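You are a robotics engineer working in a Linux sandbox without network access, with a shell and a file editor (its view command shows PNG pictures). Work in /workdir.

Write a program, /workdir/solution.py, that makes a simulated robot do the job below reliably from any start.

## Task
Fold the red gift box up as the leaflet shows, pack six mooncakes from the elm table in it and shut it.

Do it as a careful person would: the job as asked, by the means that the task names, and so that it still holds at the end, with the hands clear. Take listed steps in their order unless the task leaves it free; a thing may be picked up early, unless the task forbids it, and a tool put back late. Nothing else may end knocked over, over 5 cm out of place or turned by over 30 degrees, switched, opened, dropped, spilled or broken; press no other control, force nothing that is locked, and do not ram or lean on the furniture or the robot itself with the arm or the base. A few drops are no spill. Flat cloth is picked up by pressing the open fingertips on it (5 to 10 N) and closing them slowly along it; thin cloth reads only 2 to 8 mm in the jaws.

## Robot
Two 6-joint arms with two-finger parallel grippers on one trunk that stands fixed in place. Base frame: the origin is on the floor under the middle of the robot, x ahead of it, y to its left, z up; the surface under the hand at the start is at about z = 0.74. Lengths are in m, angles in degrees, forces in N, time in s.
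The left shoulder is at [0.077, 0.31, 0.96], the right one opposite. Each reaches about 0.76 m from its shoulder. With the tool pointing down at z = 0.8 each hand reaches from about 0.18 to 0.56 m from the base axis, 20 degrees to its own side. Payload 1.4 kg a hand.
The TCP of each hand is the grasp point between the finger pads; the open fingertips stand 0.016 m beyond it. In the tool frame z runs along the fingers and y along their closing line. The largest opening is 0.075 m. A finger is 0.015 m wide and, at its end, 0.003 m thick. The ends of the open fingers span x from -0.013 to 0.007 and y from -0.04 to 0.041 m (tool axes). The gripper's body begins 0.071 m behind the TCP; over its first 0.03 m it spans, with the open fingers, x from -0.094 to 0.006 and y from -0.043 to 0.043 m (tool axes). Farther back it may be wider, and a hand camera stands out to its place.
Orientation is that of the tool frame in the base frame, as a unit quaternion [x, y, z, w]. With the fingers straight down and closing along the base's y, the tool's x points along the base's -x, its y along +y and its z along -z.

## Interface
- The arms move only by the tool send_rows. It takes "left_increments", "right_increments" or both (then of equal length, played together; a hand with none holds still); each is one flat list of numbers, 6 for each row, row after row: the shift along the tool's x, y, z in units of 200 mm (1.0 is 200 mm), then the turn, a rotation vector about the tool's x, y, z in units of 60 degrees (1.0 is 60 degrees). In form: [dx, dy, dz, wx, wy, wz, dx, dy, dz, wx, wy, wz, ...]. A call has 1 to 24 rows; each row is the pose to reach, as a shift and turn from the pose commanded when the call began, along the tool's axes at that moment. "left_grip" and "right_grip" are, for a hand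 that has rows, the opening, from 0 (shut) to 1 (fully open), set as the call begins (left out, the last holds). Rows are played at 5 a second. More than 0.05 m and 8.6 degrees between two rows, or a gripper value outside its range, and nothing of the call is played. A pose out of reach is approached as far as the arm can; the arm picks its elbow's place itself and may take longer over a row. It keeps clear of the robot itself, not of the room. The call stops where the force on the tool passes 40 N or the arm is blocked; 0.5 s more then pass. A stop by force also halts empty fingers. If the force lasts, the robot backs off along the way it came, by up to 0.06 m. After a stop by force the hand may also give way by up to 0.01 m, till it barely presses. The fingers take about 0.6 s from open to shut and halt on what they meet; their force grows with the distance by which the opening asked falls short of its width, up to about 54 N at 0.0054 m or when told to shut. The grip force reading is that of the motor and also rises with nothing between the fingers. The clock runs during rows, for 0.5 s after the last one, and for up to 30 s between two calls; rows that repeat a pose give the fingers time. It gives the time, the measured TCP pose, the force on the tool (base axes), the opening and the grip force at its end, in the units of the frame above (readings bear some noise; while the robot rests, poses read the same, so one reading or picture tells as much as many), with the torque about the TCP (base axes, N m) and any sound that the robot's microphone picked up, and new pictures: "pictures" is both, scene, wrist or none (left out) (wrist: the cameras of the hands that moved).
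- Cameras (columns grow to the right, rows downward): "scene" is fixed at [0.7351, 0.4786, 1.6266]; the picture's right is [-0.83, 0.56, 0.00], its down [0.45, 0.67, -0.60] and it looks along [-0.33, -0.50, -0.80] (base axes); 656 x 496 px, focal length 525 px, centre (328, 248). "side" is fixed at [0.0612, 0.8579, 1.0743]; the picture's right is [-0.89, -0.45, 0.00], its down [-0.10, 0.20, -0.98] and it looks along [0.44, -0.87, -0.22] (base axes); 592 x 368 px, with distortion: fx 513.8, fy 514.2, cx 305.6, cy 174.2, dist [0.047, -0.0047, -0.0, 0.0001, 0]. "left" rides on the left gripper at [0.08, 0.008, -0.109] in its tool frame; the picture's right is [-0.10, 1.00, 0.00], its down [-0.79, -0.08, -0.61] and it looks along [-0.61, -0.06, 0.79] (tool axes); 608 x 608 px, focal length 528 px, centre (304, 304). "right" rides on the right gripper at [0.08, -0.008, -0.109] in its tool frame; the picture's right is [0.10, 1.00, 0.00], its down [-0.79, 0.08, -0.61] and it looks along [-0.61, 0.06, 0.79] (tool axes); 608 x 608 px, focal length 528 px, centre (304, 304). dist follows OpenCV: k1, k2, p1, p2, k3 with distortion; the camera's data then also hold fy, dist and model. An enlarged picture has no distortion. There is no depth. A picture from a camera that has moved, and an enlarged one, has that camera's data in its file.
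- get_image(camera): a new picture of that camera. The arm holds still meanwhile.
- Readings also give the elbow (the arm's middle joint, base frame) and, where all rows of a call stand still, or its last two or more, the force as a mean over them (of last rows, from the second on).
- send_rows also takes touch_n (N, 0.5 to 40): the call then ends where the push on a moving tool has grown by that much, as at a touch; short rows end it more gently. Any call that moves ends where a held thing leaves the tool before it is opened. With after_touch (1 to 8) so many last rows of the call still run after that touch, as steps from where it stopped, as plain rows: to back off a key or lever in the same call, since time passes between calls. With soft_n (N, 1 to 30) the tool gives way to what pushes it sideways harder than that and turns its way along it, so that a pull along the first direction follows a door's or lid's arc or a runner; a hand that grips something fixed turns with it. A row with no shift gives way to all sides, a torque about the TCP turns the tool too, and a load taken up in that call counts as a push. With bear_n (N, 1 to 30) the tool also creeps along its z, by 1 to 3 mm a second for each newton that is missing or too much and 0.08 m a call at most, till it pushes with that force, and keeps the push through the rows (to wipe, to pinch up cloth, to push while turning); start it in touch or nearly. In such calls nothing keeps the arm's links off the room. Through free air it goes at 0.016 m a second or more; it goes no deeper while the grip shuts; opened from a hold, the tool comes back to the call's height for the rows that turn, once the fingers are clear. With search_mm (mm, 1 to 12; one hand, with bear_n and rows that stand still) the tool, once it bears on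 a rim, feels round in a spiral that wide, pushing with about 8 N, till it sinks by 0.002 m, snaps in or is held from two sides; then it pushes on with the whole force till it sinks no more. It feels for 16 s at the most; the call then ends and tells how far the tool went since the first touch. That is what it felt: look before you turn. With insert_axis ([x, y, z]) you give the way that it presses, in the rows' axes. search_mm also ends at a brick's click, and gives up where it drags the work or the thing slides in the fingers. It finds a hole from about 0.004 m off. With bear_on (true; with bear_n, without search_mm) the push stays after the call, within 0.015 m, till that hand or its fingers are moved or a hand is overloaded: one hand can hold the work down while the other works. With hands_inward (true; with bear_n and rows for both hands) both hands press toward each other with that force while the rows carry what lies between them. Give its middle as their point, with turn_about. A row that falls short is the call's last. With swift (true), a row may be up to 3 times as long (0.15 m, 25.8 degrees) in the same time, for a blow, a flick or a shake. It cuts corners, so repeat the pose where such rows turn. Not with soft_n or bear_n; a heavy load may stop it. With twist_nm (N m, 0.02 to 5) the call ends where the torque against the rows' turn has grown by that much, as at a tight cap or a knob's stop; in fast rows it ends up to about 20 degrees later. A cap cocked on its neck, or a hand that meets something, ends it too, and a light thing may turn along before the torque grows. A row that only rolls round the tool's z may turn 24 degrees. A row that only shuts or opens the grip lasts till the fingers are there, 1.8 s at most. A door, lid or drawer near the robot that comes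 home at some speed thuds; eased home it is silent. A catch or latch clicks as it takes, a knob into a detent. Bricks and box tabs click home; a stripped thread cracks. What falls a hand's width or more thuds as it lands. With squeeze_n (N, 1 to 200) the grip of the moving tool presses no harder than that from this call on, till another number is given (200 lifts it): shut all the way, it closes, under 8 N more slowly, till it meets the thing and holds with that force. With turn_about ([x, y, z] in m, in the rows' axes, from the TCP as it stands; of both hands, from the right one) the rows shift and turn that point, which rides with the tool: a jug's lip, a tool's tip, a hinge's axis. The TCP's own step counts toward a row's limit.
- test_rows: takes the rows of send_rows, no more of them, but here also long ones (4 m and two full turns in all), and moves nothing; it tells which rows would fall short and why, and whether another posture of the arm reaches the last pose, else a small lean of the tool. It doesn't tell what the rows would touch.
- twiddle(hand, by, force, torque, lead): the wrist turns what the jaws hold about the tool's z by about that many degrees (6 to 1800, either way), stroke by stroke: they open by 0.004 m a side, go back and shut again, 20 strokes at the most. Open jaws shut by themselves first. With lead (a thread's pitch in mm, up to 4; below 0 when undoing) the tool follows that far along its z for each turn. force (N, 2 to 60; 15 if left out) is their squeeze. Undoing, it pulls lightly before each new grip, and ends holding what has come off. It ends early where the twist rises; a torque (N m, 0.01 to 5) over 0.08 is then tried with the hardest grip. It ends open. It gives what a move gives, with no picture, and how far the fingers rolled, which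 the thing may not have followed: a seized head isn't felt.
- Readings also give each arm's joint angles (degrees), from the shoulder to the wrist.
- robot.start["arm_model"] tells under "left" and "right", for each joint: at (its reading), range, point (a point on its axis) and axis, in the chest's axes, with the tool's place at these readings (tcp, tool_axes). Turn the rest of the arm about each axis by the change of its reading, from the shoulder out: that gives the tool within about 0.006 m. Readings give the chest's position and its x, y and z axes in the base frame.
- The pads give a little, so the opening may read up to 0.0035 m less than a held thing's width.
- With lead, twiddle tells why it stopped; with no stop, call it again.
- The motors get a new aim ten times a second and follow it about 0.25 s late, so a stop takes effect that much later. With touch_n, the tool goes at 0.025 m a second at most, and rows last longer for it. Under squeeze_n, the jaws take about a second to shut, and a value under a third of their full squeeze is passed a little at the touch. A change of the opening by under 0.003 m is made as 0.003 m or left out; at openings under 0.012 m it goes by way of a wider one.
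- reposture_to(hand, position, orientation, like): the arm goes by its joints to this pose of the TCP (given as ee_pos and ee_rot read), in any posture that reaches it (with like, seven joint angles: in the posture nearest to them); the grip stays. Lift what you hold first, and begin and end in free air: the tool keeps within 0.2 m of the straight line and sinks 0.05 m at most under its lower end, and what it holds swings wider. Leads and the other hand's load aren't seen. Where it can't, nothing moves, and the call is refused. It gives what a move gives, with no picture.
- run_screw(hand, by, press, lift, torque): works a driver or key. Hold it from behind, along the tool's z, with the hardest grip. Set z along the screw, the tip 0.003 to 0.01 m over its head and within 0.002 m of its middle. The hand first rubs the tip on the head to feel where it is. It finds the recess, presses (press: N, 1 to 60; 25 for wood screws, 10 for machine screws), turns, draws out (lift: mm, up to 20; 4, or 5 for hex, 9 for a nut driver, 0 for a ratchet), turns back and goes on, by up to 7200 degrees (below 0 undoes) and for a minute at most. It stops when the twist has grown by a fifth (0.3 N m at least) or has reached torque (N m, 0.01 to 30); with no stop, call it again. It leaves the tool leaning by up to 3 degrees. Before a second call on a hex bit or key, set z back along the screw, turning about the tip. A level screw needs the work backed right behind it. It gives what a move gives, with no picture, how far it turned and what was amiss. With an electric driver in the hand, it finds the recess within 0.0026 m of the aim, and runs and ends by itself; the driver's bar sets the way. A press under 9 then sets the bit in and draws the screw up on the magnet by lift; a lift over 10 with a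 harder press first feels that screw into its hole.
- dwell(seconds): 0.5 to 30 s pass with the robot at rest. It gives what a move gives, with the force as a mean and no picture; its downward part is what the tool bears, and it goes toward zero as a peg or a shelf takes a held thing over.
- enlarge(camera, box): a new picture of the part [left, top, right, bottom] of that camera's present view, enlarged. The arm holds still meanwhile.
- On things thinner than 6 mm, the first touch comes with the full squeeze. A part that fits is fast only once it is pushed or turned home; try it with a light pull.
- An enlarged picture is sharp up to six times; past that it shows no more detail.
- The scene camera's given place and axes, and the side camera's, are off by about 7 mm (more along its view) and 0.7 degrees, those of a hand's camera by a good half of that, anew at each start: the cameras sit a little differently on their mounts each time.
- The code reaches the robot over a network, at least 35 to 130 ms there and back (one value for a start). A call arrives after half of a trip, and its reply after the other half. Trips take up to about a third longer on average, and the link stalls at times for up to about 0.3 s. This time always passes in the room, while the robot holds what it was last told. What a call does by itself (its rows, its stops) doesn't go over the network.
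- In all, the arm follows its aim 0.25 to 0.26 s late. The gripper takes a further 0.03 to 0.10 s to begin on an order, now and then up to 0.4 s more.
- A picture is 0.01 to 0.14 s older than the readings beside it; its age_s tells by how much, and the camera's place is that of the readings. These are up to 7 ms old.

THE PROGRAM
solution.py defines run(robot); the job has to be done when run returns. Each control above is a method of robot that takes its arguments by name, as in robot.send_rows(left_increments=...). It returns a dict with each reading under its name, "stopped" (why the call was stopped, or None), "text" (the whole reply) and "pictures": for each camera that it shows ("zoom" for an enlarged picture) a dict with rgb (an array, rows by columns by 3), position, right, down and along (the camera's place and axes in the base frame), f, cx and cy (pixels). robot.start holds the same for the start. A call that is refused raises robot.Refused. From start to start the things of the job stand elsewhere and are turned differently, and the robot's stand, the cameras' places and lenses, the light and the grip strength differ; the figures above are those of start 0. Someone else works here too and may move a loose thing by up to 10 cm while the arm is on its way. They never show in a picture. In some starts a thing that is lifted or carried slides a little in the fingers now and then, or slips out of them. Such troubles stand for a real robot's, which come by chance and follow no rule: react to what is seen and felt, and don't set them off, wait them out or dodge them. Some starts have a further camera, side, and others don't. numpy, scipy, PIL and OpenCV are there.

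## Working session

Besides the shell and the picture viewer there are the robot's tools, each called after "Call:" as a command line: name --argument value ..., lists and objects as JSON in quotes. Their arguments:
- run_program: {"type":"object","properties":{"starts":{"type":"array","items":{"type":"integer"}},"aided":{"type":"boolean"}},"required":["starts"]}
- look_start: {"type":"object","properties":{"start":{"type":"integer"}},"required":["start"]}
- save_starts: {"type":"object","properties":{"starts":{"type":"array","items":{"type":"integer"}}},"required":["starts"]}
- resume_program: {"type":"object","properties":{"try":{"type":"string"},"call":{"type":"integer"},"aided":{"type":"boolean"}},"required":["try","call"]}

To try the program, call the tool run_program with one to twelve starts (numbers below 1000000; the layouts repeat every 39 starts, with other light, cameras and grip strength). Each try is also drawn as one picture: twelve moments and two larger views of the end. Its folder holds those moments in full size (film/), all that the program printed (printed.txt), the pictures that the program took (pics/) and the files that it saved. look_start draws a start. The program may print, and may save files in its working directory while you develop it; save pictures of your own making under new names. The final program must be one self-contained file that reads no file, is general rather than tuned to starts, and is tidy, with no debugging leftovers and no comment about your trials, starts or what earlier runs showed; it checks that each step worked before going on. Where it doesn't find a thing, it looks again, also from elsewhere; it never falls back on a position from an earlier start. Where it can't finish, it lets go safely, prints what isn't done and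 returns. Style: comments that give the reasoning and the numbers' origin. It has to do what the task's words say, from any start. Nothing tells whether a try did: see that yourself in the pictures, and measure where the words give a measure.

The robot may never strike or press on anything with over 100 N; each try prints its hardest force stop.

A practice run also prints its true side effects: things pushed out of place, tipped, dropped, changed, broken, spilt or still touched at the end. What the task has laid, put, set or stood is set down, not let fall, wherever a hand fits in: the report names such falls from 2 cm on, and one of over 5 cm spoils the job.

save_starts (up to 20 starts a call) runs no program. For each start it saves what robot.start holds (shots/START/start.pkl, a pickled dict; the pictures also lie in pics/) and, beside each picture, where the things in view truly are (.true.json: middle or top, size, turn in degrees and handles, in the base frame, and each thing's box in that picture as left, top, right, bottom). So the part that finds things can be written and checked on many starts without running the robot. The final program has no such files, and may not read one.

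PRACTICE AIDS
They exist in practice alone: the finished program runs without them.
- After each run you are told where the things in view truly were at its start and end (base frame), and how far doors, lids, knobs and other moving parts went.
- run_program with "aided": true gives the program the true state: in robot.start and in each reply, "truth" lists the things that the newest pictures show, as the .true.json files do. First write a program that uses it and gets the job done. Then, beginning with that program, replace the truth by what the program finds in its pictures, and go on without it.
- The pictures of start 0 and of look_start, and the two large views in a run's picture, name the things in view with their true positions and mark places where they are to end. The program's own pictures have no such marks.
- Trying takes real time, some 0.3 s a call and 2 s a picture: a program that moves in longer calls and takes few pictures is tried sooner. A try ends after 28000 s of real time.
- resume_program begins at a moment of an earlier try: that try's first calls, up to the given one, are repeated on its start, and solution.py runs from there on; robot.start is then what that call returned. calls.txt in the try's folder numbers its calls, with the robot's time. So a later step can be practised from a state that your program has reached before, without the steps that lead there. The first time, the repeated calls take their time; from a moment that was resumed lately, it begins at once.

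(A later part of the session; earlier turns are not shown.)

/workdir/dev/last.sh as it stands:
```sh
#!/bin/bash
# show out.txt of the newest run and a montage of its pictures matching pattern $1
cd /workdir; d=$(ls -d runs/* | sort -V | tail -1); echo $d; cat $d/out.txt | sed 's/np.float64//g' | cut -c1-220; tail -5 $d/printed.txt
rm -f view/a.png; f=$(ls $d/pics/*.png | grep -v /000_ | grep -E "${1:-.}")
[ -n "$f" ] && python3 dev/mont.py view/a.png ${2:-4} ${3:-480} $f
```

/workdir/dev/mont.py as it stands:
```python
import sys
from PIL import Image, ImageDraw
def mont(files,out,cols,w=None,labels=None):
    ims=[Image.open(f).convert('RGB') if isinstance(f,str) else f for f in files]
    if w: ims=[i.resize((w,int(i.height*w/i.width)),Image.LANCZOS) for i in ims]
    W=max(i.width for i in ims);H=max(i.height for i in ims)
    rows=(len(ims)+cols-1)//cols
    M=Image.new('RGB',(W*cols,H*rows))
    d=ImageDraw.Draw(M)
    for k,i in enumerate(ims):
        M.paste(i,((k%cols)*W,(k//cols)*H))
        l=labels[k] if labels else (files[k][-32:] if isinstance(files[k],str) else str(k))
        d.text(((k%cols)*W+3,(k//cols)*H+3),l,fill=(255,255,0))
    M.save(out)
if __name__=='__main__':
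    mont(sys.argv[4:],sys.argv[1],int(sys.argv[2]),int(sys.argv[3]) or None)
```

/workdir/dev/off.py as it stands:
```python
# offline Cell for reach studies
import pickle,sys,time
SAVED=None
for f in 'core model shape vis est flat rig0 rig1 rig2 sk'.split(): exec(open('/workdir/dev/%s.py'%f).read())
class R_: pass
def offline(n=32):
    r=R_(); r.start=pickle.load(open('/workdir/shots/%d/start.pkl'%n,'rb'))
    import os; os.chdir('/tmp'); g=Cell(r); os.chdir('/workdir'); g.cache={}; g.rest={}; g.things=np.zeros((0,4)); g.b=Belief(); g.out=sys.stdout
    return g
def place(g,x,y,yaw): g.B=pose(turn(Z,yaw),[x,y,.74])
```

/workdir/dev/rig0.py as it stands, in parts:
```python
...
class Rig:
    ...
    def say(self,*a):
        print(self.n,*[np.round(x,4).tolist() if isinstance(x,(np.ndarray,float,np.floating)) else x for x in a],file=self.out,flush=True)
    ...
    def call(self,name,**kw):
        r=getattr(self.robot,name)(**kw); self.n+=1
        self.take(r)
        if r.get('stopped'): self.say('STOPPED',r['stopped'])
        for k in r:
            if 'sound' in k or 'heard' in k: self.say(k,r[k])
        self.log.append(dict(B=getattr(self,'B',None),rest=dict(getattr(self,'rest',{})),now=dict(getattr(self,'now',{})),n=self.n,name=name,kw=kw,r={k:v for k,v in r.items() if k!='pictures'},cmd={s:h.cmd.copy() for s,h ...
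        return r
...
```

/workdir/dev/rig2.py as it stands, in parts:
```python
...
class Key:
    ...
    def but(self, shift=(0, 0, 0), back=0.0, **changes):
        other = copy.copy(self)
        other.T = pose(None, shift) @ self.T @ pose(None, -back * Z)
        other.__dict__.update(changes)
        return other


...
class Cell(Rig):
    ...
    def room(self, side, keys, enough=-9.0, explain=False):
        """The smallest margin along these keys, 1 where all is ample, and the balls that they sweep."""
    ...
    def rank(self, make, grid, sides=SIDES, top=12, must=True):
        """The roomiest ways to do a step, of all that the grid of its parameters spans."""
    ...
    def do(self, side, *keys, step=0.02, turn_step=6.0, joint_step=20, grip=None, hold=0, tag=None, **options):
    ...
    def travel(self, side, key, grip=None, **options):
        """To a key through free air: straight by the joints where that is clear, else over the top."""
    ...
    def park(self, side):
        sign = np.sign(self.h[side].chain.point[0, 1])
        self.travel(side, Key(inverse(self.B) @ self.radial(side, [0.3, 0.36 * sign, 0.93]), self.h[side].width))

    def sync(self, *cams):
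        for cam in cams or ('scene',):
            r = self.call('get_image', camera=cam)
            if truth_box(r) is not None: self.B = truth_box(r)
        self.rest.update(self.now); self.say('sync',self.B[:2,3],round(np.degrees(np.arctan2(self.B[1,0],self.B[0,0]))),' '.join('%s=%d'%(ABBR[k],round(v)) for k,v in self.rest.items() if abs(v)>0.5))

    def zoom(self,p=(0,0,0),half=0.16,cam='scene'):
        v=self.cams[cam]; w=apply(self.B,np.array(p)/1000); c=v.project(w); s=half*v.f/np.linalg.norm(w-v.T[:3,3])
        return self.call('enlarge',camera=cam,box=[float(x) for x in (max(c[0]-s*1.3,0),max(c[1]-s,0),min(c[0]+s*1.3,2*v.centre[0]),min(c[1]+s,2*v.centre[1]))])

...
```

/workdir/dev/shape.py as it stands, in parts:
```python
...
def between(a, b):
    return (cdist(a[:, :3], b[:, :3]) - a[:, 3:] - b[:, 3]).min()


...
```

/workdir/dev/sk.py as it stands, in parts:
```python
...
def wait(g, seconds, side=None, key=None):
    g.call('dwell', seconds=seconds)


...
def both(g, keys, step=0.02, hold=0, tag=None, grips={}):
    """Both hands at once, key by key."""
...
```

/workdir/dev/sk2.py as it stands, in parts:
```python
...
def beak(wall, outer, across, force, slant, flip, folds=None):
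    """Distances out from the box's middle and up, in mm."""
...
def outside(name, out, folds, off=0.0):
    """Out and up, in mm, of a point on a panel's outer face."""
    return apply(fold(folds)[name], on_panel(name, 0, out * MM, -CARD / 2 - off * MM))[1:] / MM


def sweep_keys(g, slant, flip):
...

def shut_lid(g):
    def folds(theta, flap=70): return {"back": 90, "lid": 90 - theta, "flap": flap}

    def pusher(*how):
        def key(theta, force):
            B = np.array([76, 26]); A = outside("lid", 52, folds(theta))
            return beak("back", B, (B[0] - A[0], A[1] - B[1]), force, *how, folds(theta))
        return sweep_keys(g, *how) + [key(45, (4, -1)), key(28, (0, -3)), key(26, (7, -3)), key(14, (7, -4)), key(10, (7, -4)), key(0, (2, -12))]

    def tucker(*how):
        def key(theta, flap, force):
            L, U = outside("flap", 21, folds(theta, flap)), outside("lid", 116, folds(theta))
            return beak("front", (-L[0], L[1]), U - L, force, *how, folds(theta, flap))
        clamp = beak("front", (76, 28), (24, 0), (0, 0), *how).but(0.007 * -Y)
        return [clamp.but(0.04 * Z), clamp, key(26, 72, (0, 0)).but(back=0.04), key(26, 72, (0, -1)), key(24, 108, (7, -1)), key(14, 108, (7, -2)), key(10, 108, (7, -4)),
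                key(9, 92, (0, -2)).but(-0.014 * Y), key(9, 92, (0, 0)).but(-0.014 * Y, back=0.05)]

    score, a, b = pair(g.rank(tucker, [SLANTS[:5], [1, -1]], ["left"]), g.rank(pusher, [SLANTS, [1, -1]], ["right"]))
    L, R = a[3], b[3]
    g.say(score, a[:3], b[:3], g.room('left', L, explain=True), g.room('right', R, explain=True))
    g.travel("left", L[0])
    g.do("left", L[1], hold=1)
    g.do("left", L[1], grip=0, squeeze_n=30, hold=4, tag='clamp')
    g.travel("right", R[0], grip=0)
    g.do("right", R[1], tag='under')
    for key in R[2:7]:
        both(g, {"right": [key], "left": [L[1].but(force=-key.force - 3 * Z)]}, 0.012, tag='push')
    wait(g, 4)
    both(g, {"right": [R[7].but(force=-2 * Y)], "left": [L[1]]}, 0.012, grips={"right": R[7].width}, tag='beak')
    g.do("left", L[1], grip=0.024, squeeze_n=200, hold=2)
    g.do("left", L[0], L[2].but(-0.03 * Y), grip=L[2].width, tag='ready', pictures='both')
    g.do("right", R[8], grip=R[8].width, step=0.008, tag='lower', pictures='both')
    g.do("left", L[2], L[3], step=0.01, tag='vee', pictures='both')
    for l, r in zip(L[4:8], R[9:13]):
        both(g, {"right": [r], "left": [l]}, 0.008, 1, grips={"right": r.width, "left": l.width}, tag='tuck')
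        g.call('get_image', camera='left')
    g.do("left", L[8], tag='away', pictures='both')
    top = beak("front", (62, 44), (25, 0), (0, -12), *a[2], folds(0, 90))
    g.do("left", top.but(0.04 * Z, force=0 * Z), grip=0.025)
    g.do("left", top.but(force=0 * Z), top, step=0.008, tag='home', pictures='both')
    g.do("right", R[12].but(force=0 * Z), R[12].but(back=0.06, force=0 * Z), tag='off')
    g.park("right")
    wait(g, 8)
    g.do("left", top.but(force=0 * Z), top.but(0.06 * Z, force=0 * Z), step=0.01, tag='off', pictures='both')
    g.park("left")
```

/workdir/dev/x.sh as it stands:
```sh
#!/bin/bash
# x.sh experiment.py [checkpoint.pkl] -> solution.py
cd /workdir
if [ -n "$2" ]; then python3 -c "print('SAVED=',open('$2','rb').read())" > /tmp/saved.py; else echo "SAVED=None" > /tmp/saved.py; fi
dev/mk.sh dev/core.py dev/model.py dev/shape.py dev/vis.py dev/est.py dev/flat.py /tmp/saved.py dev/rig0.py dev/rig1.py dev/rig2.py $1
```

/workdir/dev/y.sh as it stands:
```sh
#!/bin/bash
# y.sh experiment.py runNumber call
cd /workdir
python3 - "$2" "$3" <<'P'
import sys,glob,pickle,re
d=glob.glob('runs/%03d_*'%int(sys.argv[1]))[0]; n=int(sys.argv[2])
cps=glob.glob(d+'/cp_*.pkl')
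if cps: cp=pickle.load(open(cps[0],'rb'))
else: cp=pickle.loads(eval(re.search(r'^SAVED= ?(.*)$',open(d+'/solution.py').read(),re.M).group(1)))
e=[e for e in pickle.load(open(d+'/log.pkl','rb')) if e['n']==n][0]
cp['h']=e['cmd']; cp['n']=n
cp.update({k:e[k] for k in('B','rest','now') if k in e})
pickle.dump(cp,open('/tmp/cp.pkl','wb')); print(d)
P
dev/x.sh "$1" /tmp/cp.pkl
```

```bash
cd /workdir; dev/last.sh 'zoom' 2 700 | sed 's/ fw=[0-9]*//; s/ iw=[0-9]*//; s/ wt=[0-9]*//; s/ [lr][fb]e=[0-9]*//g; s/ [lr]s=[0-9]*//g'
```

```text
runs/081_start32
264 sync [0.433, 0.074] 160 rlw=86 lid=4 bw=46 lf=10 llw=87
267 clamp l err [1, 2, 2] F [0, 0, -1] w 9 60 box [0, 3] 0 (1, 0) bw=45
267 [((0.69), [20, -0.04, -35, 1], (0.065)), ((0.69), [10, -0.04, -35, 1], (0.109)), ((0.43), [20, 0, -35, 1], (0.057)), ((0.47), [10, 0, -20, 1], (0.092))] ((0.63), ('joints', 1))
269 round r err [-1, -3, -3] F [4, 6, 6] w 30 0 box [0, 3] 0 (0, 0) llw=87 lid=2 lf=10
270 pinch r err [-1, -1, -5] F [5, 6, 6] w 2 60 box [-1, 2] 0 (1, 0) llw=87 lid=1 lf=2
271 turned r err [-1, 0, -6] F [1, 1, 0] w 2 60 box [-1, -4] 0 (1, 0) llw=87 lid=-1 lf=123
273 eased r err [0, 3, -6] F [1, -1, 2] w 2 60 box [-1, -4] 0 (1, 0) llw=87 lid=1 lf=75
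280 sync [0.435, 0.076] 160 rlw=86 lid=1 bw=32 lf=73 llw=87
280 cake [0.501, 0.286, 0.753] [-0.055, 0.031, 0.0] 0.63 left 30 (1.2, 'left', [-25, 0]) ((1.1000673329595467), 'left', [135])
282 round l err [-3, 1, 1] F [0, 0, 0] w 66 0 box [0, 0] 0 (0, 0) lf=73
283 held l err [-3, 1, 0] F [0, 0, 0] w 46 3 box [0, 0] 0 (0, 0) lf=73
286 down l err [3, 0, 0] F [0, 0, 0] w 46 4 box [0, 0] 0 (0, 0) bw=32 llw=87
287 open l err [3, 0, 0] F [0, 0, 0] w 56 0 box [0, 0] 0 (0, 0) bw=32 llw=87
288 [[-46.0, 26.0, 16.0], [-296.0, 198.0, 13.0], [145.0, -158.0, 13.0], [-171.0, -136.0, 13.0], [-107.0, 375.0, 13.0], [-176.0, 333.0, 13.0]]
289 cake [0.487, -0.297, 0.753] [-0.055, -0.023, 0.0] 0.63 right 30 ((1.1870636612955017), 'right', [25, 0]) ((1.1678101958019338), 'right', [-135])
291 round r err [-1, -2, -1] F [1, 1, 2] w 66 0 box [0, 0] 0 (0, 0) bw=32 llw=87 lid=1 lf=73
292 held r err [-2, -4, -1] F [2, 1, 2] w 45 4 box [0, 0] 0 (0, 0) bw=32 llw=87 lid=1 lf=73
295 down r err [-2, -6, 3] F [0, 0, 0] w 45 4 box [0, 0] 0 (0, 0) bw=32
296 open r err [-1, -6, 1] F [0, 0, 0] w 56 0 box [0, 0] 0 (0, 0) bw=32
297 [[-46.0, 26.0, 16.0], [-56.0, -24.0, 16.0], [145.0, -158.0, 13.0], [-171.0, -136.0, 13.0], [-107.0, 375.0, 13.0], [-296.0, 198.0, 13.0]]
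298 cake [0.407, -0.313, 0.753] [0.0, 0.031, 0.0] 0.6 right 0 (1.2, 'right', [0, 0]) ((1.0326953305479236), 'right', [135])
300 round r err [-2, -3, 0] F [0, 0, 0] w 66 0 box [0, 0] 0 (0, 0) bw=32 llw=87 lid=1 lf=73 rlw=86
301 held r err [-1, -2, -1] F [0, 0, 1] w 46 2 box [0, 0] 0 (0, 0) bw=32 llw=87 lid=1 lf=73 rlw=86
304 down r err [1, -12, 13] F [0, 0, -3] w 44 17 box [1, -1] -1 (0, 0) bw=31
305 open r err [1, -11, 12] F [0, 0, -3] w 56 0 box [0, -1] -1 (0, 0) bw=31
306 [[-48.0, 25.0, 16.0], [-56.0, -24.0, 16.0], [2.0, 21.0, 16.0], [-171.0, -136.0, 13.0], [145.0, -158.0, 13.0], [-296.0, 198.0, 13.0]]
307 cake [0.353, 0.274, 0.753] [0.0, -0.023, 0.0] 0.6 left 0 ((1.1836174998201472), 'left', [0, 0]) ((1.1981360346061996), 'left', [135])
309 round l err [-3, 0, 0] F [0, 0, 0] w 66 0 box [0, -1] -1 (0, 0) lf=73
310 held l err [-2, 0, 0] F [0, 0, 0] w 45 5 box [0, -1] -1 (0, 0) lf=73
313 down l err [-1, 2, 13] F [-1, -1, -5] w 45 5 box [0, -1] -1 (0, 0) bw=31
314 open l err [-3, 1, 13] F [-1, 0, -5] w 56 0 box [0, -1] -1 (0, 0) bw=31
315 [[-48.0, 25.0, 16.0], [-56.0, -24.0, 16.0], [2.0, 25.0, 16.0], [2.0, -27.0, 16.0], [-171.0, -136.0, 13.0], [-296.0, 198.0, 13.0]]
316 cake [0.646, -0.211, 0.753] [0.055, 0.031, 0.0] -0.2641 right 30 ((1.1407182844866095), 'right', [0, 0]) ((-0.16405509427443485), 'right', [-45])
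318 round r err [-1, -5, 0] F [0, 1, 0] w 66 0 box [0, -1] -1 (0, 0) llw=87 lid=1
319 held r err [-2, -5, 0] F [0, 0, 1] w 45 4 box [0, -1] -1 (0, 0) llw=87 lid=1
322 down r err [-1, -6, 3] F [0, 0, 0] w 45 4 box [0, -1] -1 (0, 0) bw=31
323 open r err [0, -6, 2] F [0, 1, 0] w 56 0 box [0, -1] -1 (0, 0) bw=31
324 [[-51.0, 25.0, 16.0], [-55.0, -23.0, 16.0], [-3.0, 25.0, 16.0], [2.0, -27.0, 16.0], [48.0, 31.0, 16.0], [-171.0, -136.0, 13.0]]
325 cake [0.642, 0.145, 0.753] [0.055, -0.023, 0.0] -0.4296 left 30 ((1.11027444875271), 'left', [0, 0]) ((-0.3296247696287813), 'left', [-135])
327 round l err [0, 1, 2] F [0, 0, -1] w 66 0 box [0, -1] -1 (0, 0) bw=31 lf=73
328 held l err [0, 1, 1] F [0, 0, 0] w 45 3 box [0, -1] -1 (0, 0) bw=31 lf=73
331 down l err [0, -1, 2] F [0, 0, -1] w 45 3 box [0, -1] -1 (0, 0) bw=31
332 open l err [-1, -1, 2] F [0, 0, -1] w 56 0 box [0, -1] -1 (0, 0) bw=31
333 [[-51.0, 25.0, 16.0], [-55.0, -23.0, 16.0], [-3.0, 25.0, 16.0], [2.0, -27.0, 16.0], [48.0, 31.0, 16.0], [54.0, -22.0, 16.0]]
337 sync [0.435, 0.077] 159 rlw=85 lid=1 bw=31 lf=73 llw=87
338 0.2792 ((1.1635352143943158), 'left', [35, -1]) ((0.2792419158619339), 'right', [20, 1]) ((1.64), ('joints', 1)) ((0.25), (('wing', -1), 2))
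341 clamp l err [-1, -1, 3] F [-1, 0, -2] w 9 40 box [0, 0] 0 (0, 0)
343 under r err [0, -1, -5] F [0, 3, 2] w 0 46 box [0, 0] 0 (0, 0) llw=87 lid=1 lf=73
344 push r err [1, -3, -9] F [-1, 4, 2] w 0 46 box [0, -1] 1 (0, 0) llw=87 lid=8 lf=73 rlw=85
344 push l err [0, -2, 2] F [-1, 0, -5] w 9 40 box [0, -1] 1 (0, 0) llw=87 lid=8 lf=73 rlw=85
345 push r err [1, -3, -3] F [0, 2, 1] w 0 45 box [0, -1] 1 (0, 0) bw=76 llw=87 lid=12 lf=73
345 push l err [0, 0, 2] F [-1, 1, -4] w 9 40 box [0, -1] 1 (0, 0) bw=76 llw=87 lid=12 lf=73
346 push r err [0, -6, 0] F [0, 1, 1] w 0 46 box [0, -1] 1 (0, 0) bw=82 llw=87 lid=12
346 push l err [0, 1, 2] F [-1, 3, -4] w 9 40 box [0, -1] 1 (0, 0) bw=82 llw=87 lid=12
347 push r err [-3, -13, 11] F [0, -2, 0] w 0 46 box [0, -1] 1 (0, 0) bw=89 lid=4
347 push l err [-1, 2, 2] F [-1, 6, -4] w 9 39 box [0, -1] 1 (0, 0) bw=89 lid=4
348 push r err [-2, -5, 14] F [0, -8, -3] w 0 46 box [0, -1] 1 (0, 0) bw=91 lid=4
348 push l err [-1, 2, 2] F [-1, 7, -4] w 9 40 box [0, -1] 1 (0, 0) bw=91 lid=4
350 beak r err [-4, -2, -4] F [0, -1, 1] w 66 0 box [-2, -20] 3 (0, 0) bw=91 lid=24
350 beak l err [0, -18, 2] F [-1, 3, -1] w 9 30 box [-2, -20] 3 (0, 0) bw=91 lid=24
352 ready l err [-1, 1, 0] F [0, 0, 0] w 36 0 box [-1, -28] 4 (0, 0) bw=91 llw=87 lid=14 lf=73
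353 lower r err [-1, 6, -17] F [0, 1, 0] w 63 0 box [2, -56] 5 (0, 0) bw=72 llw=87 lid=5 rlw=85
354 vee l err [6, 0, -5] F [0, 0, 0] w 36 0 box [2, -56] 5 (0, 0) bw=72 lid=5 rlw=85
355 tuck r err [-5, -15, -9] F [0, 1, 2] w 63 0 box [3, -78] 7 (0, 0) bw=70 llw=87 lid=5 lf=73 rlw=85
355 tuck l err [17, 36, 4] F [-1, 1, -1] w 27 0 box [3, -78] 7 (0, 0) bw=70 llw=87 lid=5 lf=73 rlw=85
357 tuck r err [-7, -21, -4] F [0, 1, 0] w 60 0 box [2, -84] 8 (0, 0) bw=73 llw=87 lid=5 lf=73 rlw=85
357 tuck l err [22, 31, -2] F [-1, 1, 0] w 27 0 box [2, -84] 8 (0, 0) bw=73 llw=87 lid=5 lf=73 rlw=85
359 tuck r err [-8, -22, -4] F [0, 0, 0] w 60 0 box [3, -85] 8 (0, 0) bw=73 llw=87 lid=4 rlw=85
359 tuck l err [26, 31, -10] F [0, 0, 0] w 27 0 box [3, -85] 8 (0, 0) bw=73 llw=87 lid=4 rlw=85
361 tuck r err [-11, -11, -23] F [0, 2, -5] w 56 0 box [3, -85] 8 (0, 0) bw=71 lid=6
361 tuck l err [10, 0, -12] F [0, -1, 0] w 31 0 box [3, -85] 8 (0, 0) bw=71 lid=6
363 away l err [0, 1, -2] F [1, -1, 1] w 31 0 box [3, -85] 8 (0, 0) bw=71 lid=6
365 home l err [42, -1, -32] F [0, 0, -4] w 25 0 box [3, -85] 8 (0, 0) bw=71 lid=6
366 off r err [1, -1, -11] F [-1, 1, 3] w 57 0 box [3, -85] 8 (0, 0) bw=67 llw=87 lid=7 lf=73
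369 off l err [2, -1, -4] F [1, 0, 2] w 25 0 box [4, -85] 8 (0, 0) bw=45 lid=2 rlw=85
371 sync [0.462, 0.158] 167 rlw=85 lid=2 bw=45 lf=73 llw=87
373 sync [0.462, 0.158] 167 rlw=85 lid=2 bw=45 lf=73 llw=87
374 real 746 cpu 18
374 checkpoint end call 374
```

```bash
cd /workdir
ls runs/081_start32/pics | grep -E 'zoom.*png'
```

```text
401_zoom.png
437_zoom.png
```

View /workdir/view/a.png

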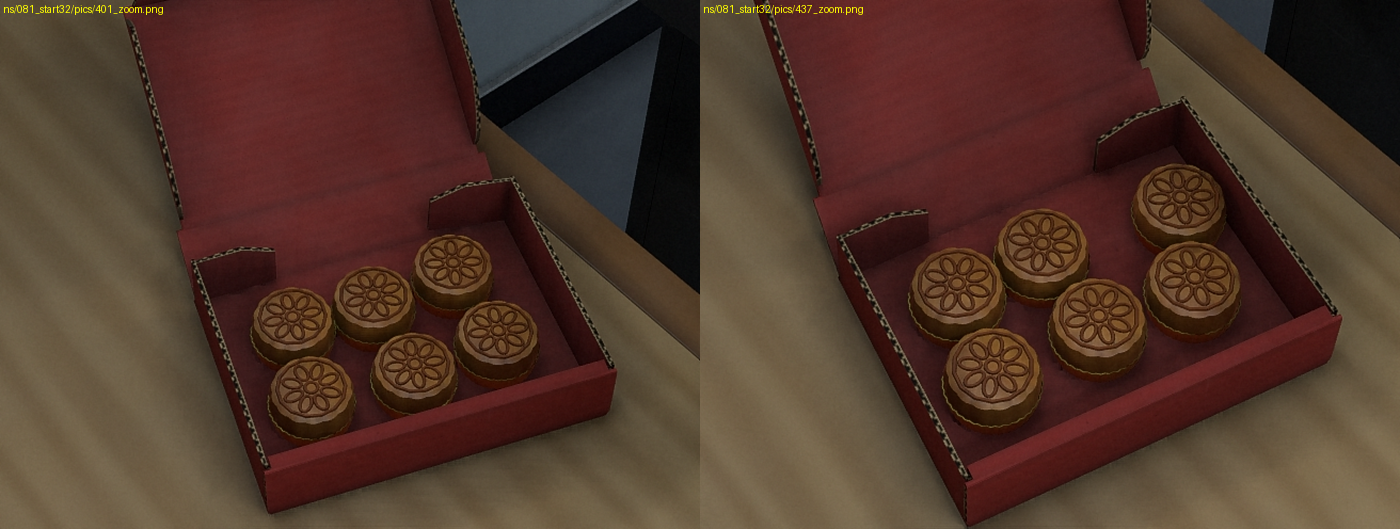

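```bash
cd /workdir; python3 - <<'E'
s=open('dev/sk2.py').read()
s=s[:s.index('def shut_lid(g)')]+'''def shut_lid(g):
    def folds(theta, flap=70): return {"back": 90, "lid": 90 - theta, "flap": flap}

    def pusher(*how):
        def tip(theta, d, tilt, force, off=0):
            across = 2 * np.array([np.cos(np.radians(tilt)), np.sin(np.radians(tilt))])
            return beak("back", outside("lid", d, folds(theta), off), across, force, *how, folds(theta))
        def key(theta, force):
            B = np.array([76, 24]); A = outside("lid", 54, folds(theta))
            return beak("back", B, (B[0] - A[0], A[1] - B[1]), force, *how, folds(theta))
        return sweep_keys(g, *how) + [tip(100, 60, 50, (0, 0), 25), tip(90, 120, 50, (0, 0), 8), tip(62, 100, 42, (3, -3)), tip(42, 106, 32, (2, -2)), tip(26, 108, 28, (1, -2)),
             tip(26, 90, 28, (0, 0), 30), key(30, (0, 0)).but(back=0.02), key(29, (2, 0)), key(27, (7, 0)), key(18, (7, 0)), key(11, (7, -3)), key(0, (2, -12))]

    def tucker(*how):
        def key(theta, flap, force):
            L, U = outside("flap", 21, folds(theta, flap)), outside("lid", 116, folds(theta))
            return beak("front", (-L[0], L[1]), U - L, force, *how, folds(theta, flap))
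        seat = beak("front", (77, 28), (15, 12), (0, -10), *how)
        return [seat.but((0, -0.012, 0.04), force=0 * Z), seat, key(26, 72, (0, 0)).but(back=0.04), key(26, 72, (0, -2)), key(24, 108, (7, -2)), key(14, 108, (7, -3)), key(10, 108, (7, -5)),
                key(9, 92, (0, -2)).but(-0.014 * Y), key(9, 92, (0, 0)).but(-0.014 * Y, back=0.05)]

    a, b = g.rank(tucker, [[0, 20], [1, -1]], ["left"])[0], g.rank(pusher, [[0, 20], [1, -1]], ["right"])[0]
    L, R = a[3], b[3]
    g.say(a[:3], b[:3], g.room('left', L, explain=True), g.room('right', R, explain=True),
          [round(between(g.room('left', [l])[1], g.room('right', [r])[1]), 3) for l, r in ((L[1], R[10]), (L[2], R[11]), (L[3], R[11]), (L[4], R[15]))])
    g.travel("left", L[0])
    g.do("left", L[1].but(-0.004 * Y, force=0 * Z), L[1], step=0.01, tag='seat')
    g.travel("right", R[0], grip=0)
    g.do("right", R[1], tag='under')
    for i, key in enumerate(R[2:11], 2):
        both(g, {"right": [key], "left": [L[1].but(force=L[1].force - key.force * Y)]}, 0.012, tag='push %d' % i)
        if i in (6, 10): wait(g, 4)
    g.do("left", L[1].but(force=0 * Z), L[0], L[2].but(-0.03 * Y), grip=L[2].width, tag='ready', pictures='both')
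    g.do("right", R[11], step=0.008, tag='lower', pictures='both')
    g.do("left", L[2], L[3], step=0.01, tag='vee', pictures='both')
    g.do("right", R[12])
    g.do("right", R[13], R[14], grip=R[14].width, tag='brace', pictures='both')
    for l, r in zip(L[4:8], R[15:19]):
        both(g, {"right": [r], "left": [l]}, 0.008, 1, grips={"right": r.width, "left": l.width}, tag='tuck')
        g.call('get_image', camera='left')
    g.do("left", L[8], tag='away', pictures='both')
    top = beak("front", (62, 44), (25, 0), (0, -12), *a[2], folds(0, 90))
    g.do("right", R[18].but(force=0 * Z), R[18].but(back=0.06, force=0 * Z), tag='off')
    g.park("right")
    g.call('get_image', camera='left')
    g.do("left", top.but(0.04 * Z, force=0 * Z), grip=0.025)
    g.do("left", top.but(force=0 * Z), top, step=0.008, tag='home', pictures='both')
    wait(g, 8)
    g.do("left", top.but(force=0 * Z), top.but(0.06 * Z, force=0 * Z), step=0.01, tag='off', pictures='both')
    g.park("left")
'''
open('dev/sk2.py','w').write(s)
E
cat > dev/e50.py <<'E'
def work(g):
    g.sync()
    shut_lid(g)
    g.sync()
    wait(g,10)
    g.sync()
    g.zoom((0,0,30),.13)
E
cat > /tmp/s2.py <<'E'
exec(open('/workdir/dev/off.py').read()); exec(open('/workdir/dev/sk2.py').read())
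g=offline(32)
g.rest={('side',1):88,('side',-1):88,'front':90,'rim':85,'inner':95,('front ear',1):90,('front ear',-1):90,('back ear',1):85,('back ear',-1):85}
class Stop(Exception): pass
def no(*a,**k): raise Stop()
g.travel=no
for x,yaw in((.435,159),(.428,180)):
    place(g,x,.077,yaw); g.rest.update({'back':31,'lid':1,'flap':73,('wing',1):86,('wing',-1):86})
    try: shut_lid(g)
    except (Stop,Short): pass
E
python3 /tmp/s2.py | sed 's/np.float64//g'; dev/y.sh "dev/sk.py dev/sk2.py dev/e50.py" 81 337
```

```text
0 (1.2, 'left', [20, -1]) ((0.9463665248935677), 'right', [0, 1]) ((2.57), ('joints', 4)) ((0.86), ('joints', 0)) [(0.074), (0.016), (0.001), (0.013)]
0 ((1.179916739959053), 'left', [0, -1]) ((1.1548432878148178), 'right', [0, 1]) ((1.8), ('joints', 2)) ((1.55), ('joints', 11)) [(0.074), (0.008), (-0.002), (0.008)]
runs/081_start32
```

```bash
cd /workdir; python3 - <<'E'
s=open('dev/sk2.py').read()
s=s[:s.index('def shut_lid(g)')]+'''def shut_lid(g):
    def folds(theta, flap=70): return {"back": 90, "lid": 90 - theta, "flap": flap}

    def pusher(*how):
        def tip(theta, d, tilt, force, off=0):
            across = 2 * np.array([np.cos(np.radians(tilt)), np.sin(np.radians(tilt))])
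            return beak("back", outside("lid", d, folds(theta), off), across, force, *how, folds(theta))
        def wall(out, up, force): return beak("back", (out, up), (1.4, 1.4), force, *how, folds(25))
        return sweep_keys(g, *how) + [tip(100, 60, 50, (0, 0), 25), tip(90, 110, 50, (0, 0), 8), tip(62, 80, 45, (4, -3)), tip(44, 78, 42, (2.5, -2.5)), tip(33, 74, 40, (1.5, -2.5)),
             tip(26, 40, 42, (0, 0), 25), wall(96, 60, (0, 0)), wall(90, 26, (0, 0)), wall(76, 26, (1, 0)), wall(76, 26, (7, 0)), wall(76, 26, (3, 0)), wall(100, 30, (0, 0)), wall(120, 90, (0, 0))]

    def tucker(*how):
        def key(theta, flap, force, wider=(0, 0)):
            L, U = outside("flap", 21, folds(theta, flap)) + wider, outside("lid", 116, folds(theta))
            return beak("front", (-L[0], L[1]), U - L, force, *how, folds(theta, flap))
        seat = beak("front", (77, 28), (15, 12), (0, -10), *how)
        return [seat.but((0, -0.012, 0.04), force=0 * Z), seat, key(26, 72, (0, 0), (-20, -4)).but(0.045 * Z), key(26, 72, (0, -2), (-20, -4)), key(26, 72, (0, -2)),
                key(24, 108, (7, -2)), key(15, 108, (7, -3)), key(10, 108, (7, -5)),
                key(9, 90, (0, -3), (-16, 3)), key(0, 90, (0, -14), (-16, 6))]

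    a, b = g.rank(tucker, [[0, 20], [1, -1]], ["left"])[0], g.rank(pusher, [[0, 20], [1, -1]], ["right"])[0]
    L, R = a[3], b[3]
    g.say(a[:3], b[:3], g.room('left', L, explain=True), g.room('right', R, explain=True),
          [round(between(g.room('left', [l])[1], g.room('right', [r])[1]), 3) for l, r in ((L[1], R[11]), (L[2], R[11]), (L[3], R[11]), (L[5], R[16]))])
    g.travel("left", L[0])
    g.do("left", L[1].but(-0.004 * Y, force=0 * Z), L[1], step=0.01, tag='seat')
    g.travel("right", R[0], grip=0)
    g.do("right", R[1], tag='under')
    for i, key in enumerate(R[2:12], 2):
        both(g, {"right": [key], "left": [L[1].but(force=L[1].force - key.force * Y)]}, 0.012, tag='push %d' % i)
        if i in (6, 11): wait(g, 4)
    g.do("left", L[1].but(force=0 * Z), L[0].but(-0.015 * Y), L[2].but(-0.04 * Y), L[2], grip=L[2].width, tag='ready', pictures='both')
    g.do("left", L[3], step=0.01, tag='vee', pictures='both')
    g.do("right", *R[12:16], tag='brace', pictures='both')
    g.do("left", L[4], grip=L[4].width, hold=1, tag='fit', pictures='both')
    for l, r in zip(L[5:9], [R[16], R[16], R[16], R[15]]):
        both(g, {"right": [r], "left": [l]}, 0.008, 1, grips={"left": l.width}, tag='tuck')
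        g.call('get_image', camera='left')
    g.do("right", *R[18:20], tag='off')
    g.do("left", L[9], grip=L[9].width, step=0.008, tag='home', pictures='both')
    g.park("right")
    wait(g, 8)
    g.do("left", L[9].but(force=0 * Z), L[9].but(0.07 * Z, force=0 * Z), step=0.01, tag='off', pictures='both')
    g.park("left")
'''
open('dev/sk2.py','w').write(s)
E
python3 /tmp/s2.py | sed 's/np.float64//g'; dev/y.sh "dev/sk.py dev/sk2.py dev/e50.py" 81 337
```

```text
0 (1.2, 'left', [20, -1]) ((0.9463665248935677), 'right', [0, 1]) ((2.39), ('joints', 9)) ((0.86), ('joints', 0)) [(0.08), (0.06), (0.037), (0.06)]
0 ((1.1784669216371784), 'left', [0, -1]) (1.2, 'right', [0, 1]) ((1.78), ('joints', 2)) ((2.07), (('wing', -1), 2)) [(0.078), (0.06), (0.037), (0.074)]
runs/081_start32
```

Call:
resume_program --try "081_start32" --call 337 --aided true

```text
start 32: the program ran to its end; ended at 896 s after 39 calls; force stops 0; side effects: mooncake was let fall 2 cm into its place; picture: runs/082_start32/film.png
truly, at the start (base frame, m): red gift box middle [0.422, 0.037, 0.741], turned -179.0 degrees; mooncake middle [0.487, -0.297, 0.753], turned -10.0 degrees; red gift box inside top [0.422, 0.035, 0.743], turned -179.0 degrees; mooncake middle [0.638, -0.2, 0.753], turned 44.0 degrees; mooncake middle [0.501, 0.286, 0.753], turned -73.0 degrees; mooncake middle [0.642, 0.145, 0.753], turned 20.0 degrees; mooncake middle [0.407, -0.313, 0.753], turned -39.0 degrees; mooncake middle [0.353, 0.274, 0.753], turned -104.0 degrees; red gift box right lid wing middle [0.317, -0.152, 0.741], turned to 0.0 degrees (shut 90.0, open 0.0); red gift box right back ear middle [0.306, -0.059, 0.741], turned to 0.0 degrees (shut 90.0, open 0.0); red gift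 box lid middle [0.425, -0.147, 0.741], turned to 0.0 degrees (shut 90.0, open 0.0); red gift box back wall middle [0.423, -0.058, 0.741], turned to -0.0 degrees (shut 90.0, open 0.0); red gift box right side middle [0.305, 0.035, 0.741], turned to 0.0 degrees (shut 90.0, open 0.0); red gift box lid flap middle [0.426, -0.233, 0.741], turned to 0.0 degrees (shut 90.0, open 0.0); green lead middle [0.393, 0.445, 0.742]; wide green plug middle [0.372, 0.559, 0.744], turned -107.0 degrees
truly, at the end (base frame, m): red gift box middle [0.436, 0.077, 0.741], turned 161.0 degrees; mooncake middle [0.475, 0.038, 0.756], turned -111.0 degrees; red gift box inside top [0.435, 0.075, 0.743], turned 161.0 degrees; mooncake middle [0.496, 0.081, 0.756], turned -7.0 degrees; mooncake middle [0.432, 0.057, 0.756], turned -105.0 degrees; mooncake middle [0.444, 0.103, 0.756], turned -162.0 degrees; mooncake middle [0.379, 0.064, 0.756], turned 146.0 degrees; mooncake middle [0.391, 0.117, 0.756], turned 60.0 degrees; green lead middle [0.393, 0.445, 0.742]; yellow lead middle [0.473, 0.445, 0.742]; red gift box wall top middle [0.459, 0.143, 0.783], turned to 80.1 degrees (shut 90.0, open 0.0); red gift box right side middle [0.344, 0.109, 0.762], turned to 89.2 degrees (shut 90.0, open 0.0); red gift box front wall middle [0.46, 0.147, 0.762], turned to 89.4 degrees (shut 90.0, open 0.0); red gift box inner wall middle [0.458, 0.14, 0.764], turned to 98.8 degrees (shut 90.0, open 0.0); wide yellow plug middle [0.452, 0.559, 0.744], turned -21.0 degrees; red gift box right lid wing middle [0.326, 0.046, 0.838], turned to 85.6 degrees (shut 90.0, open 0.0)
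truly, parts that move: red gift box right lid wing turns from 90 (shut) to 0 (open) degrees: 0 at the start, 0 to 87.2 on the way, 85.6 at the end; red gift box right back ear turns from 90 (shut) to 0 (open) degrees: 0 at the start, 0 to 102.1 on the way, 89.2 at the end; red gift box lid turns from 90 (shut) to 0 (open) degrees: 0 at the start, -0.8 to 94.1 on the way, 69.3 at the end; red gift box back wall turns from 90 (shut) to 0 (open) degrees: -0 at the start, -0 to 91.1 on the way, 86.8 at the end; red gift box right side turns from 90 (shut) to 0 (open) degrees: 0 at the start, 0 to 89.2 on the way, 89.2 at the end; red gift box lid flap turns from 90 (shut) to 0 (open) degrees: 0 at the start, -46.7 to 123.4 on the way, -2.3 at the end; red gift box wall top turns from 90 (shut) to 0 (open) degrees: 80.4 at the start, 79.9 to 80.4 on the way, 80.1 at the end; red gift box front wall turns from 90 (shut) to 0 (open) degrees: 89.4 at the start, 89.3 to 90 on the way, 89.4 at the end
```

```bash
cd /workdir; dev/last.sh 'left|zoom' 4 400 | sed 's/ fw=[0-9]*//; s/ iw=[0-9]*//; s/ wt=[0-9]*//; s/ [lr][fb]e=[0-9]*//g; s/ [lr]s=[0-9]*//g'
```

```text
runs/082_start32
338 sync [0.434, 0.078] 160 rlw=85 lid=1 bw=31 lf=73 llw=87
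338 (1.2, 'left', [20, -1]) ((1.019613939110356), 'right', [0, 1]) ((2.34), ('joints', 9)) ((0.93), ('joints', 1)) [(0.08), (0.06), (0.037), (0.061)]
340 seat l err [3, -2, -8] F [0, 0, -8] w 20 4 box [0, 0] 0 (0, 0) bw=31 lid=1
342 under r err [0, -3, -2] F [1, 6, 3] w 0 46 box [0, 0] 0 (0, 0) llw=87 lid=1 lf=73 rlw=85
343 push 2 r err [1, 0, -9] F [0, 5, 3] w 0 46 box [0, 0] 0 (0, 0) llw=87 lid=6 lf=73 rlw=85
343 push 2 l err [4, -3, -8] F [0, 0, -8] w 20 4 box [0, 0] 0 (0, 0) llw=87 lid=6 lf=73 rlw=85
344 push 3 r err [-1, -2, -2] F [0, 2, 1] w 0 46 box [0, 0] 0 (0, 0) bw=75 llw=87 lid=12 lf=73 rlw=85
344 push 3 l err [3, -1, -9] F [0, 0, -7] w 20 4 box [0, 0] 0 (0, 0) bw=75 llw=87 lid=12 lf=73 rlw=85
345 push 4 r err [0, -8, 1] F [0, 3, 2] w 0 46 box [0, 0] 0 (0, 0) bw=82 llw=87 lid=12 lf=73
345 push 4 l err [4, 1, -8] F [0, 2, -7] w 20 5 box [0, 0] 0 (0, 0) bw=82 llw=87 lid=12 lf=73
346 push 5 r err [-3, -15, 11] F [0, 0, 1] w 0 46 box [0, 0] 0 (0, 0) bw=91 llw=87 lid=4
346 push 5 l err [4, 3, -7] F [0, 5, -7] w 20 4 box [0, 0] 0 (0, 0) bw=91 llw=87 lid=4
347 push 6 r err [-3, -6, 14] F [0, -9, -4] w 0 46 box [0, 0] 0 (0, 0) bw=91 llw=87 lid=4
347 push 6 l err [5, 3, -8] F [1, 6, -7] w 20 4 box [0, 0] 0 (0, 0) bw=91 llw=87 lid=4
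349 push 7 r err [1, -3, -10] F [0, 6, 5] w 0 46 box [0, -1] 0 (1, 0) bw=66 llw=87 lid=4 lf=73 rlw=85
349 push 7 l err [4, -3, -10] F [0, 0, -7] w 20 7 box [0, -1] 0 (1, 0) bw=66 llw=87 lid=4 lf=73 rlw=85
350 push 8 r err [1, 0, -10] F [0, 4, 3] w 0 46 box [0, -1] 0 (1, 0) llw=87 lid=10 lf=73 rlw=85
350 push 8 l err [4, -3, -10] F [0, 0, -7] w 20 7 box [0, -1] 0 (1, 0) llw=87 lid=10 lf=73 rlw=85
351 push 9 r err [0, -6, -6] F [0, 1, 1] w 0 46 box [0, -1] 0 (0, 0) bw=91 llw=87 lid=31 lf=73 rlw=85
351 push 9 l err [4, 1, -9] F [0, 3, -7] w 20 7 box [0, -1] 0 (0, 0) bw=91 llw=87 lid=31 lf=73 rlw=85
352 push 10 r err [0, -3, -3] F [0, 0, -1] w 0 46 box [0, -1] 0 (0, 0) bw=91 llw=87 lid=47 lf=73 rlw=85
352 push 10 l err [4, 0, -9] F [0, 2, -7] w 20 7 box [0, -1] 0 (0, 0) bw=91 llw=87 lid=47 lf=73 rlw=85
353 push 11 r err [0, -5, 0] F [0, 1, -1] w 0 46 box [0, -1] 0 (0, 0) bw=91 llw=88 lid=58 lf=73 rlw=86
353 push 11 l err [4, -1, -9] F [0, 1, -7] w 20 7 box [0, -1] 0 (0, 0) bw=91 llw=88 lid=58 lf=73 rlw=86
355 ready l err [0, -1, -2] F [0, 0, 1] w 57 0 box [0, -1] 0 (0, 0) bw=91 llw=88 lid=57 lf=48 rlw=86
356 vee l err [1, 0, 0] F [0, 0, -2] w 57 0 box [0, -1] 0 (0, 0) bw=91 llw=88 lid=63 lf=48 rlw=86
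357 brace r err [-3, -6, 0] F [0, 2, 2] w 0 46 box [0, -2] 0 (0, 0) bw=91 llw=88 lid=63 lf=48 rlw=86
358 fit l err [-1, -8, 10] F [-2, 2, -7] w 37 5 box [-1, 1] 0 (0, 0) bw=83 llw=88 lid=70 lf=26 rlw=86
359 tuck r err [-2, -1, -4] F [0, -4, 2] w 0 46 box [-3, 1] 0 (0, 0) bw=84 llw=88 lid=74 lf=30 rlw=86
359 tuck l err [-2, -18, 5] F [-2, 11, -6] w 29 4 box [-3, 1] 0 (0, 0) bw=84 llw=88 lid=74 lf=30 rlw=86
361 tuck r err [-2, -1, -4] F [0, -4, 2] w 0 46 box [-3, 2] -1 (0, 0) bw=85 llw=88 lid=82 lf=29
361 tuck l err [-2, -20, -2] F [-2, 12, -5] w 29 5 box [-3, 2] -1 (0, 0) bw=85 llw=88 lid=82 lf=29
363 tuck r err [-2, -1, -4] F [0, -4, 2] w 0 46 box [-3, 2] 0 (0, 0) bw=86 llw=88 lid=90 lf=23 rlw=87
363 tuck l err [-1, -21, -14] F [-1, 11, -3] w 29 5 box [-3, 2] 0 (0, 0) bw=86 llw=88 lid=90 lf=23 rlw=87
365 tuck r err [-3, -2, -4] F [0, 2, 3] w 0 46 box [-2, -1] 1 (0, 0) bw=86 llw=88 lid=89 rlw=87
365 tuck l err [2, -7, -8] F [1, 0, 0] w 45 3 box [-2, -1] 1 (0, 0) bw=86 llw=88 lid=89 rlw=87
367 off r err [0, -4, -7] F [0, 6, 5] w 0 46 box [-2, -1] 1 (0, 0) bw=86 llw=88 lid=89 rlw=87
368 home l err [5, -8, -3] F [-1, 1, -15] w 42 1 box [-2, 0] 1 (0, 0) bw=87 llw=88 lid=93 lf=-32 rlw=87
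371 off l err [1, -1, -4] F [0, 0, 1] w 42 0 box [-3, 1] 1 (0, 0) llw=88 lid=69 lf=-7 rlw=87
373 sync [0.436, 0.077] 161 rlw=87 lid=69 bw=87 lf=-2 llw=88
375 sync [0.436, 0.077] 161 rlw=86 lid=69 bw=87 lf=-2 llw=88
376 real 293 cpu 4
376 checkpoint end call 376
```

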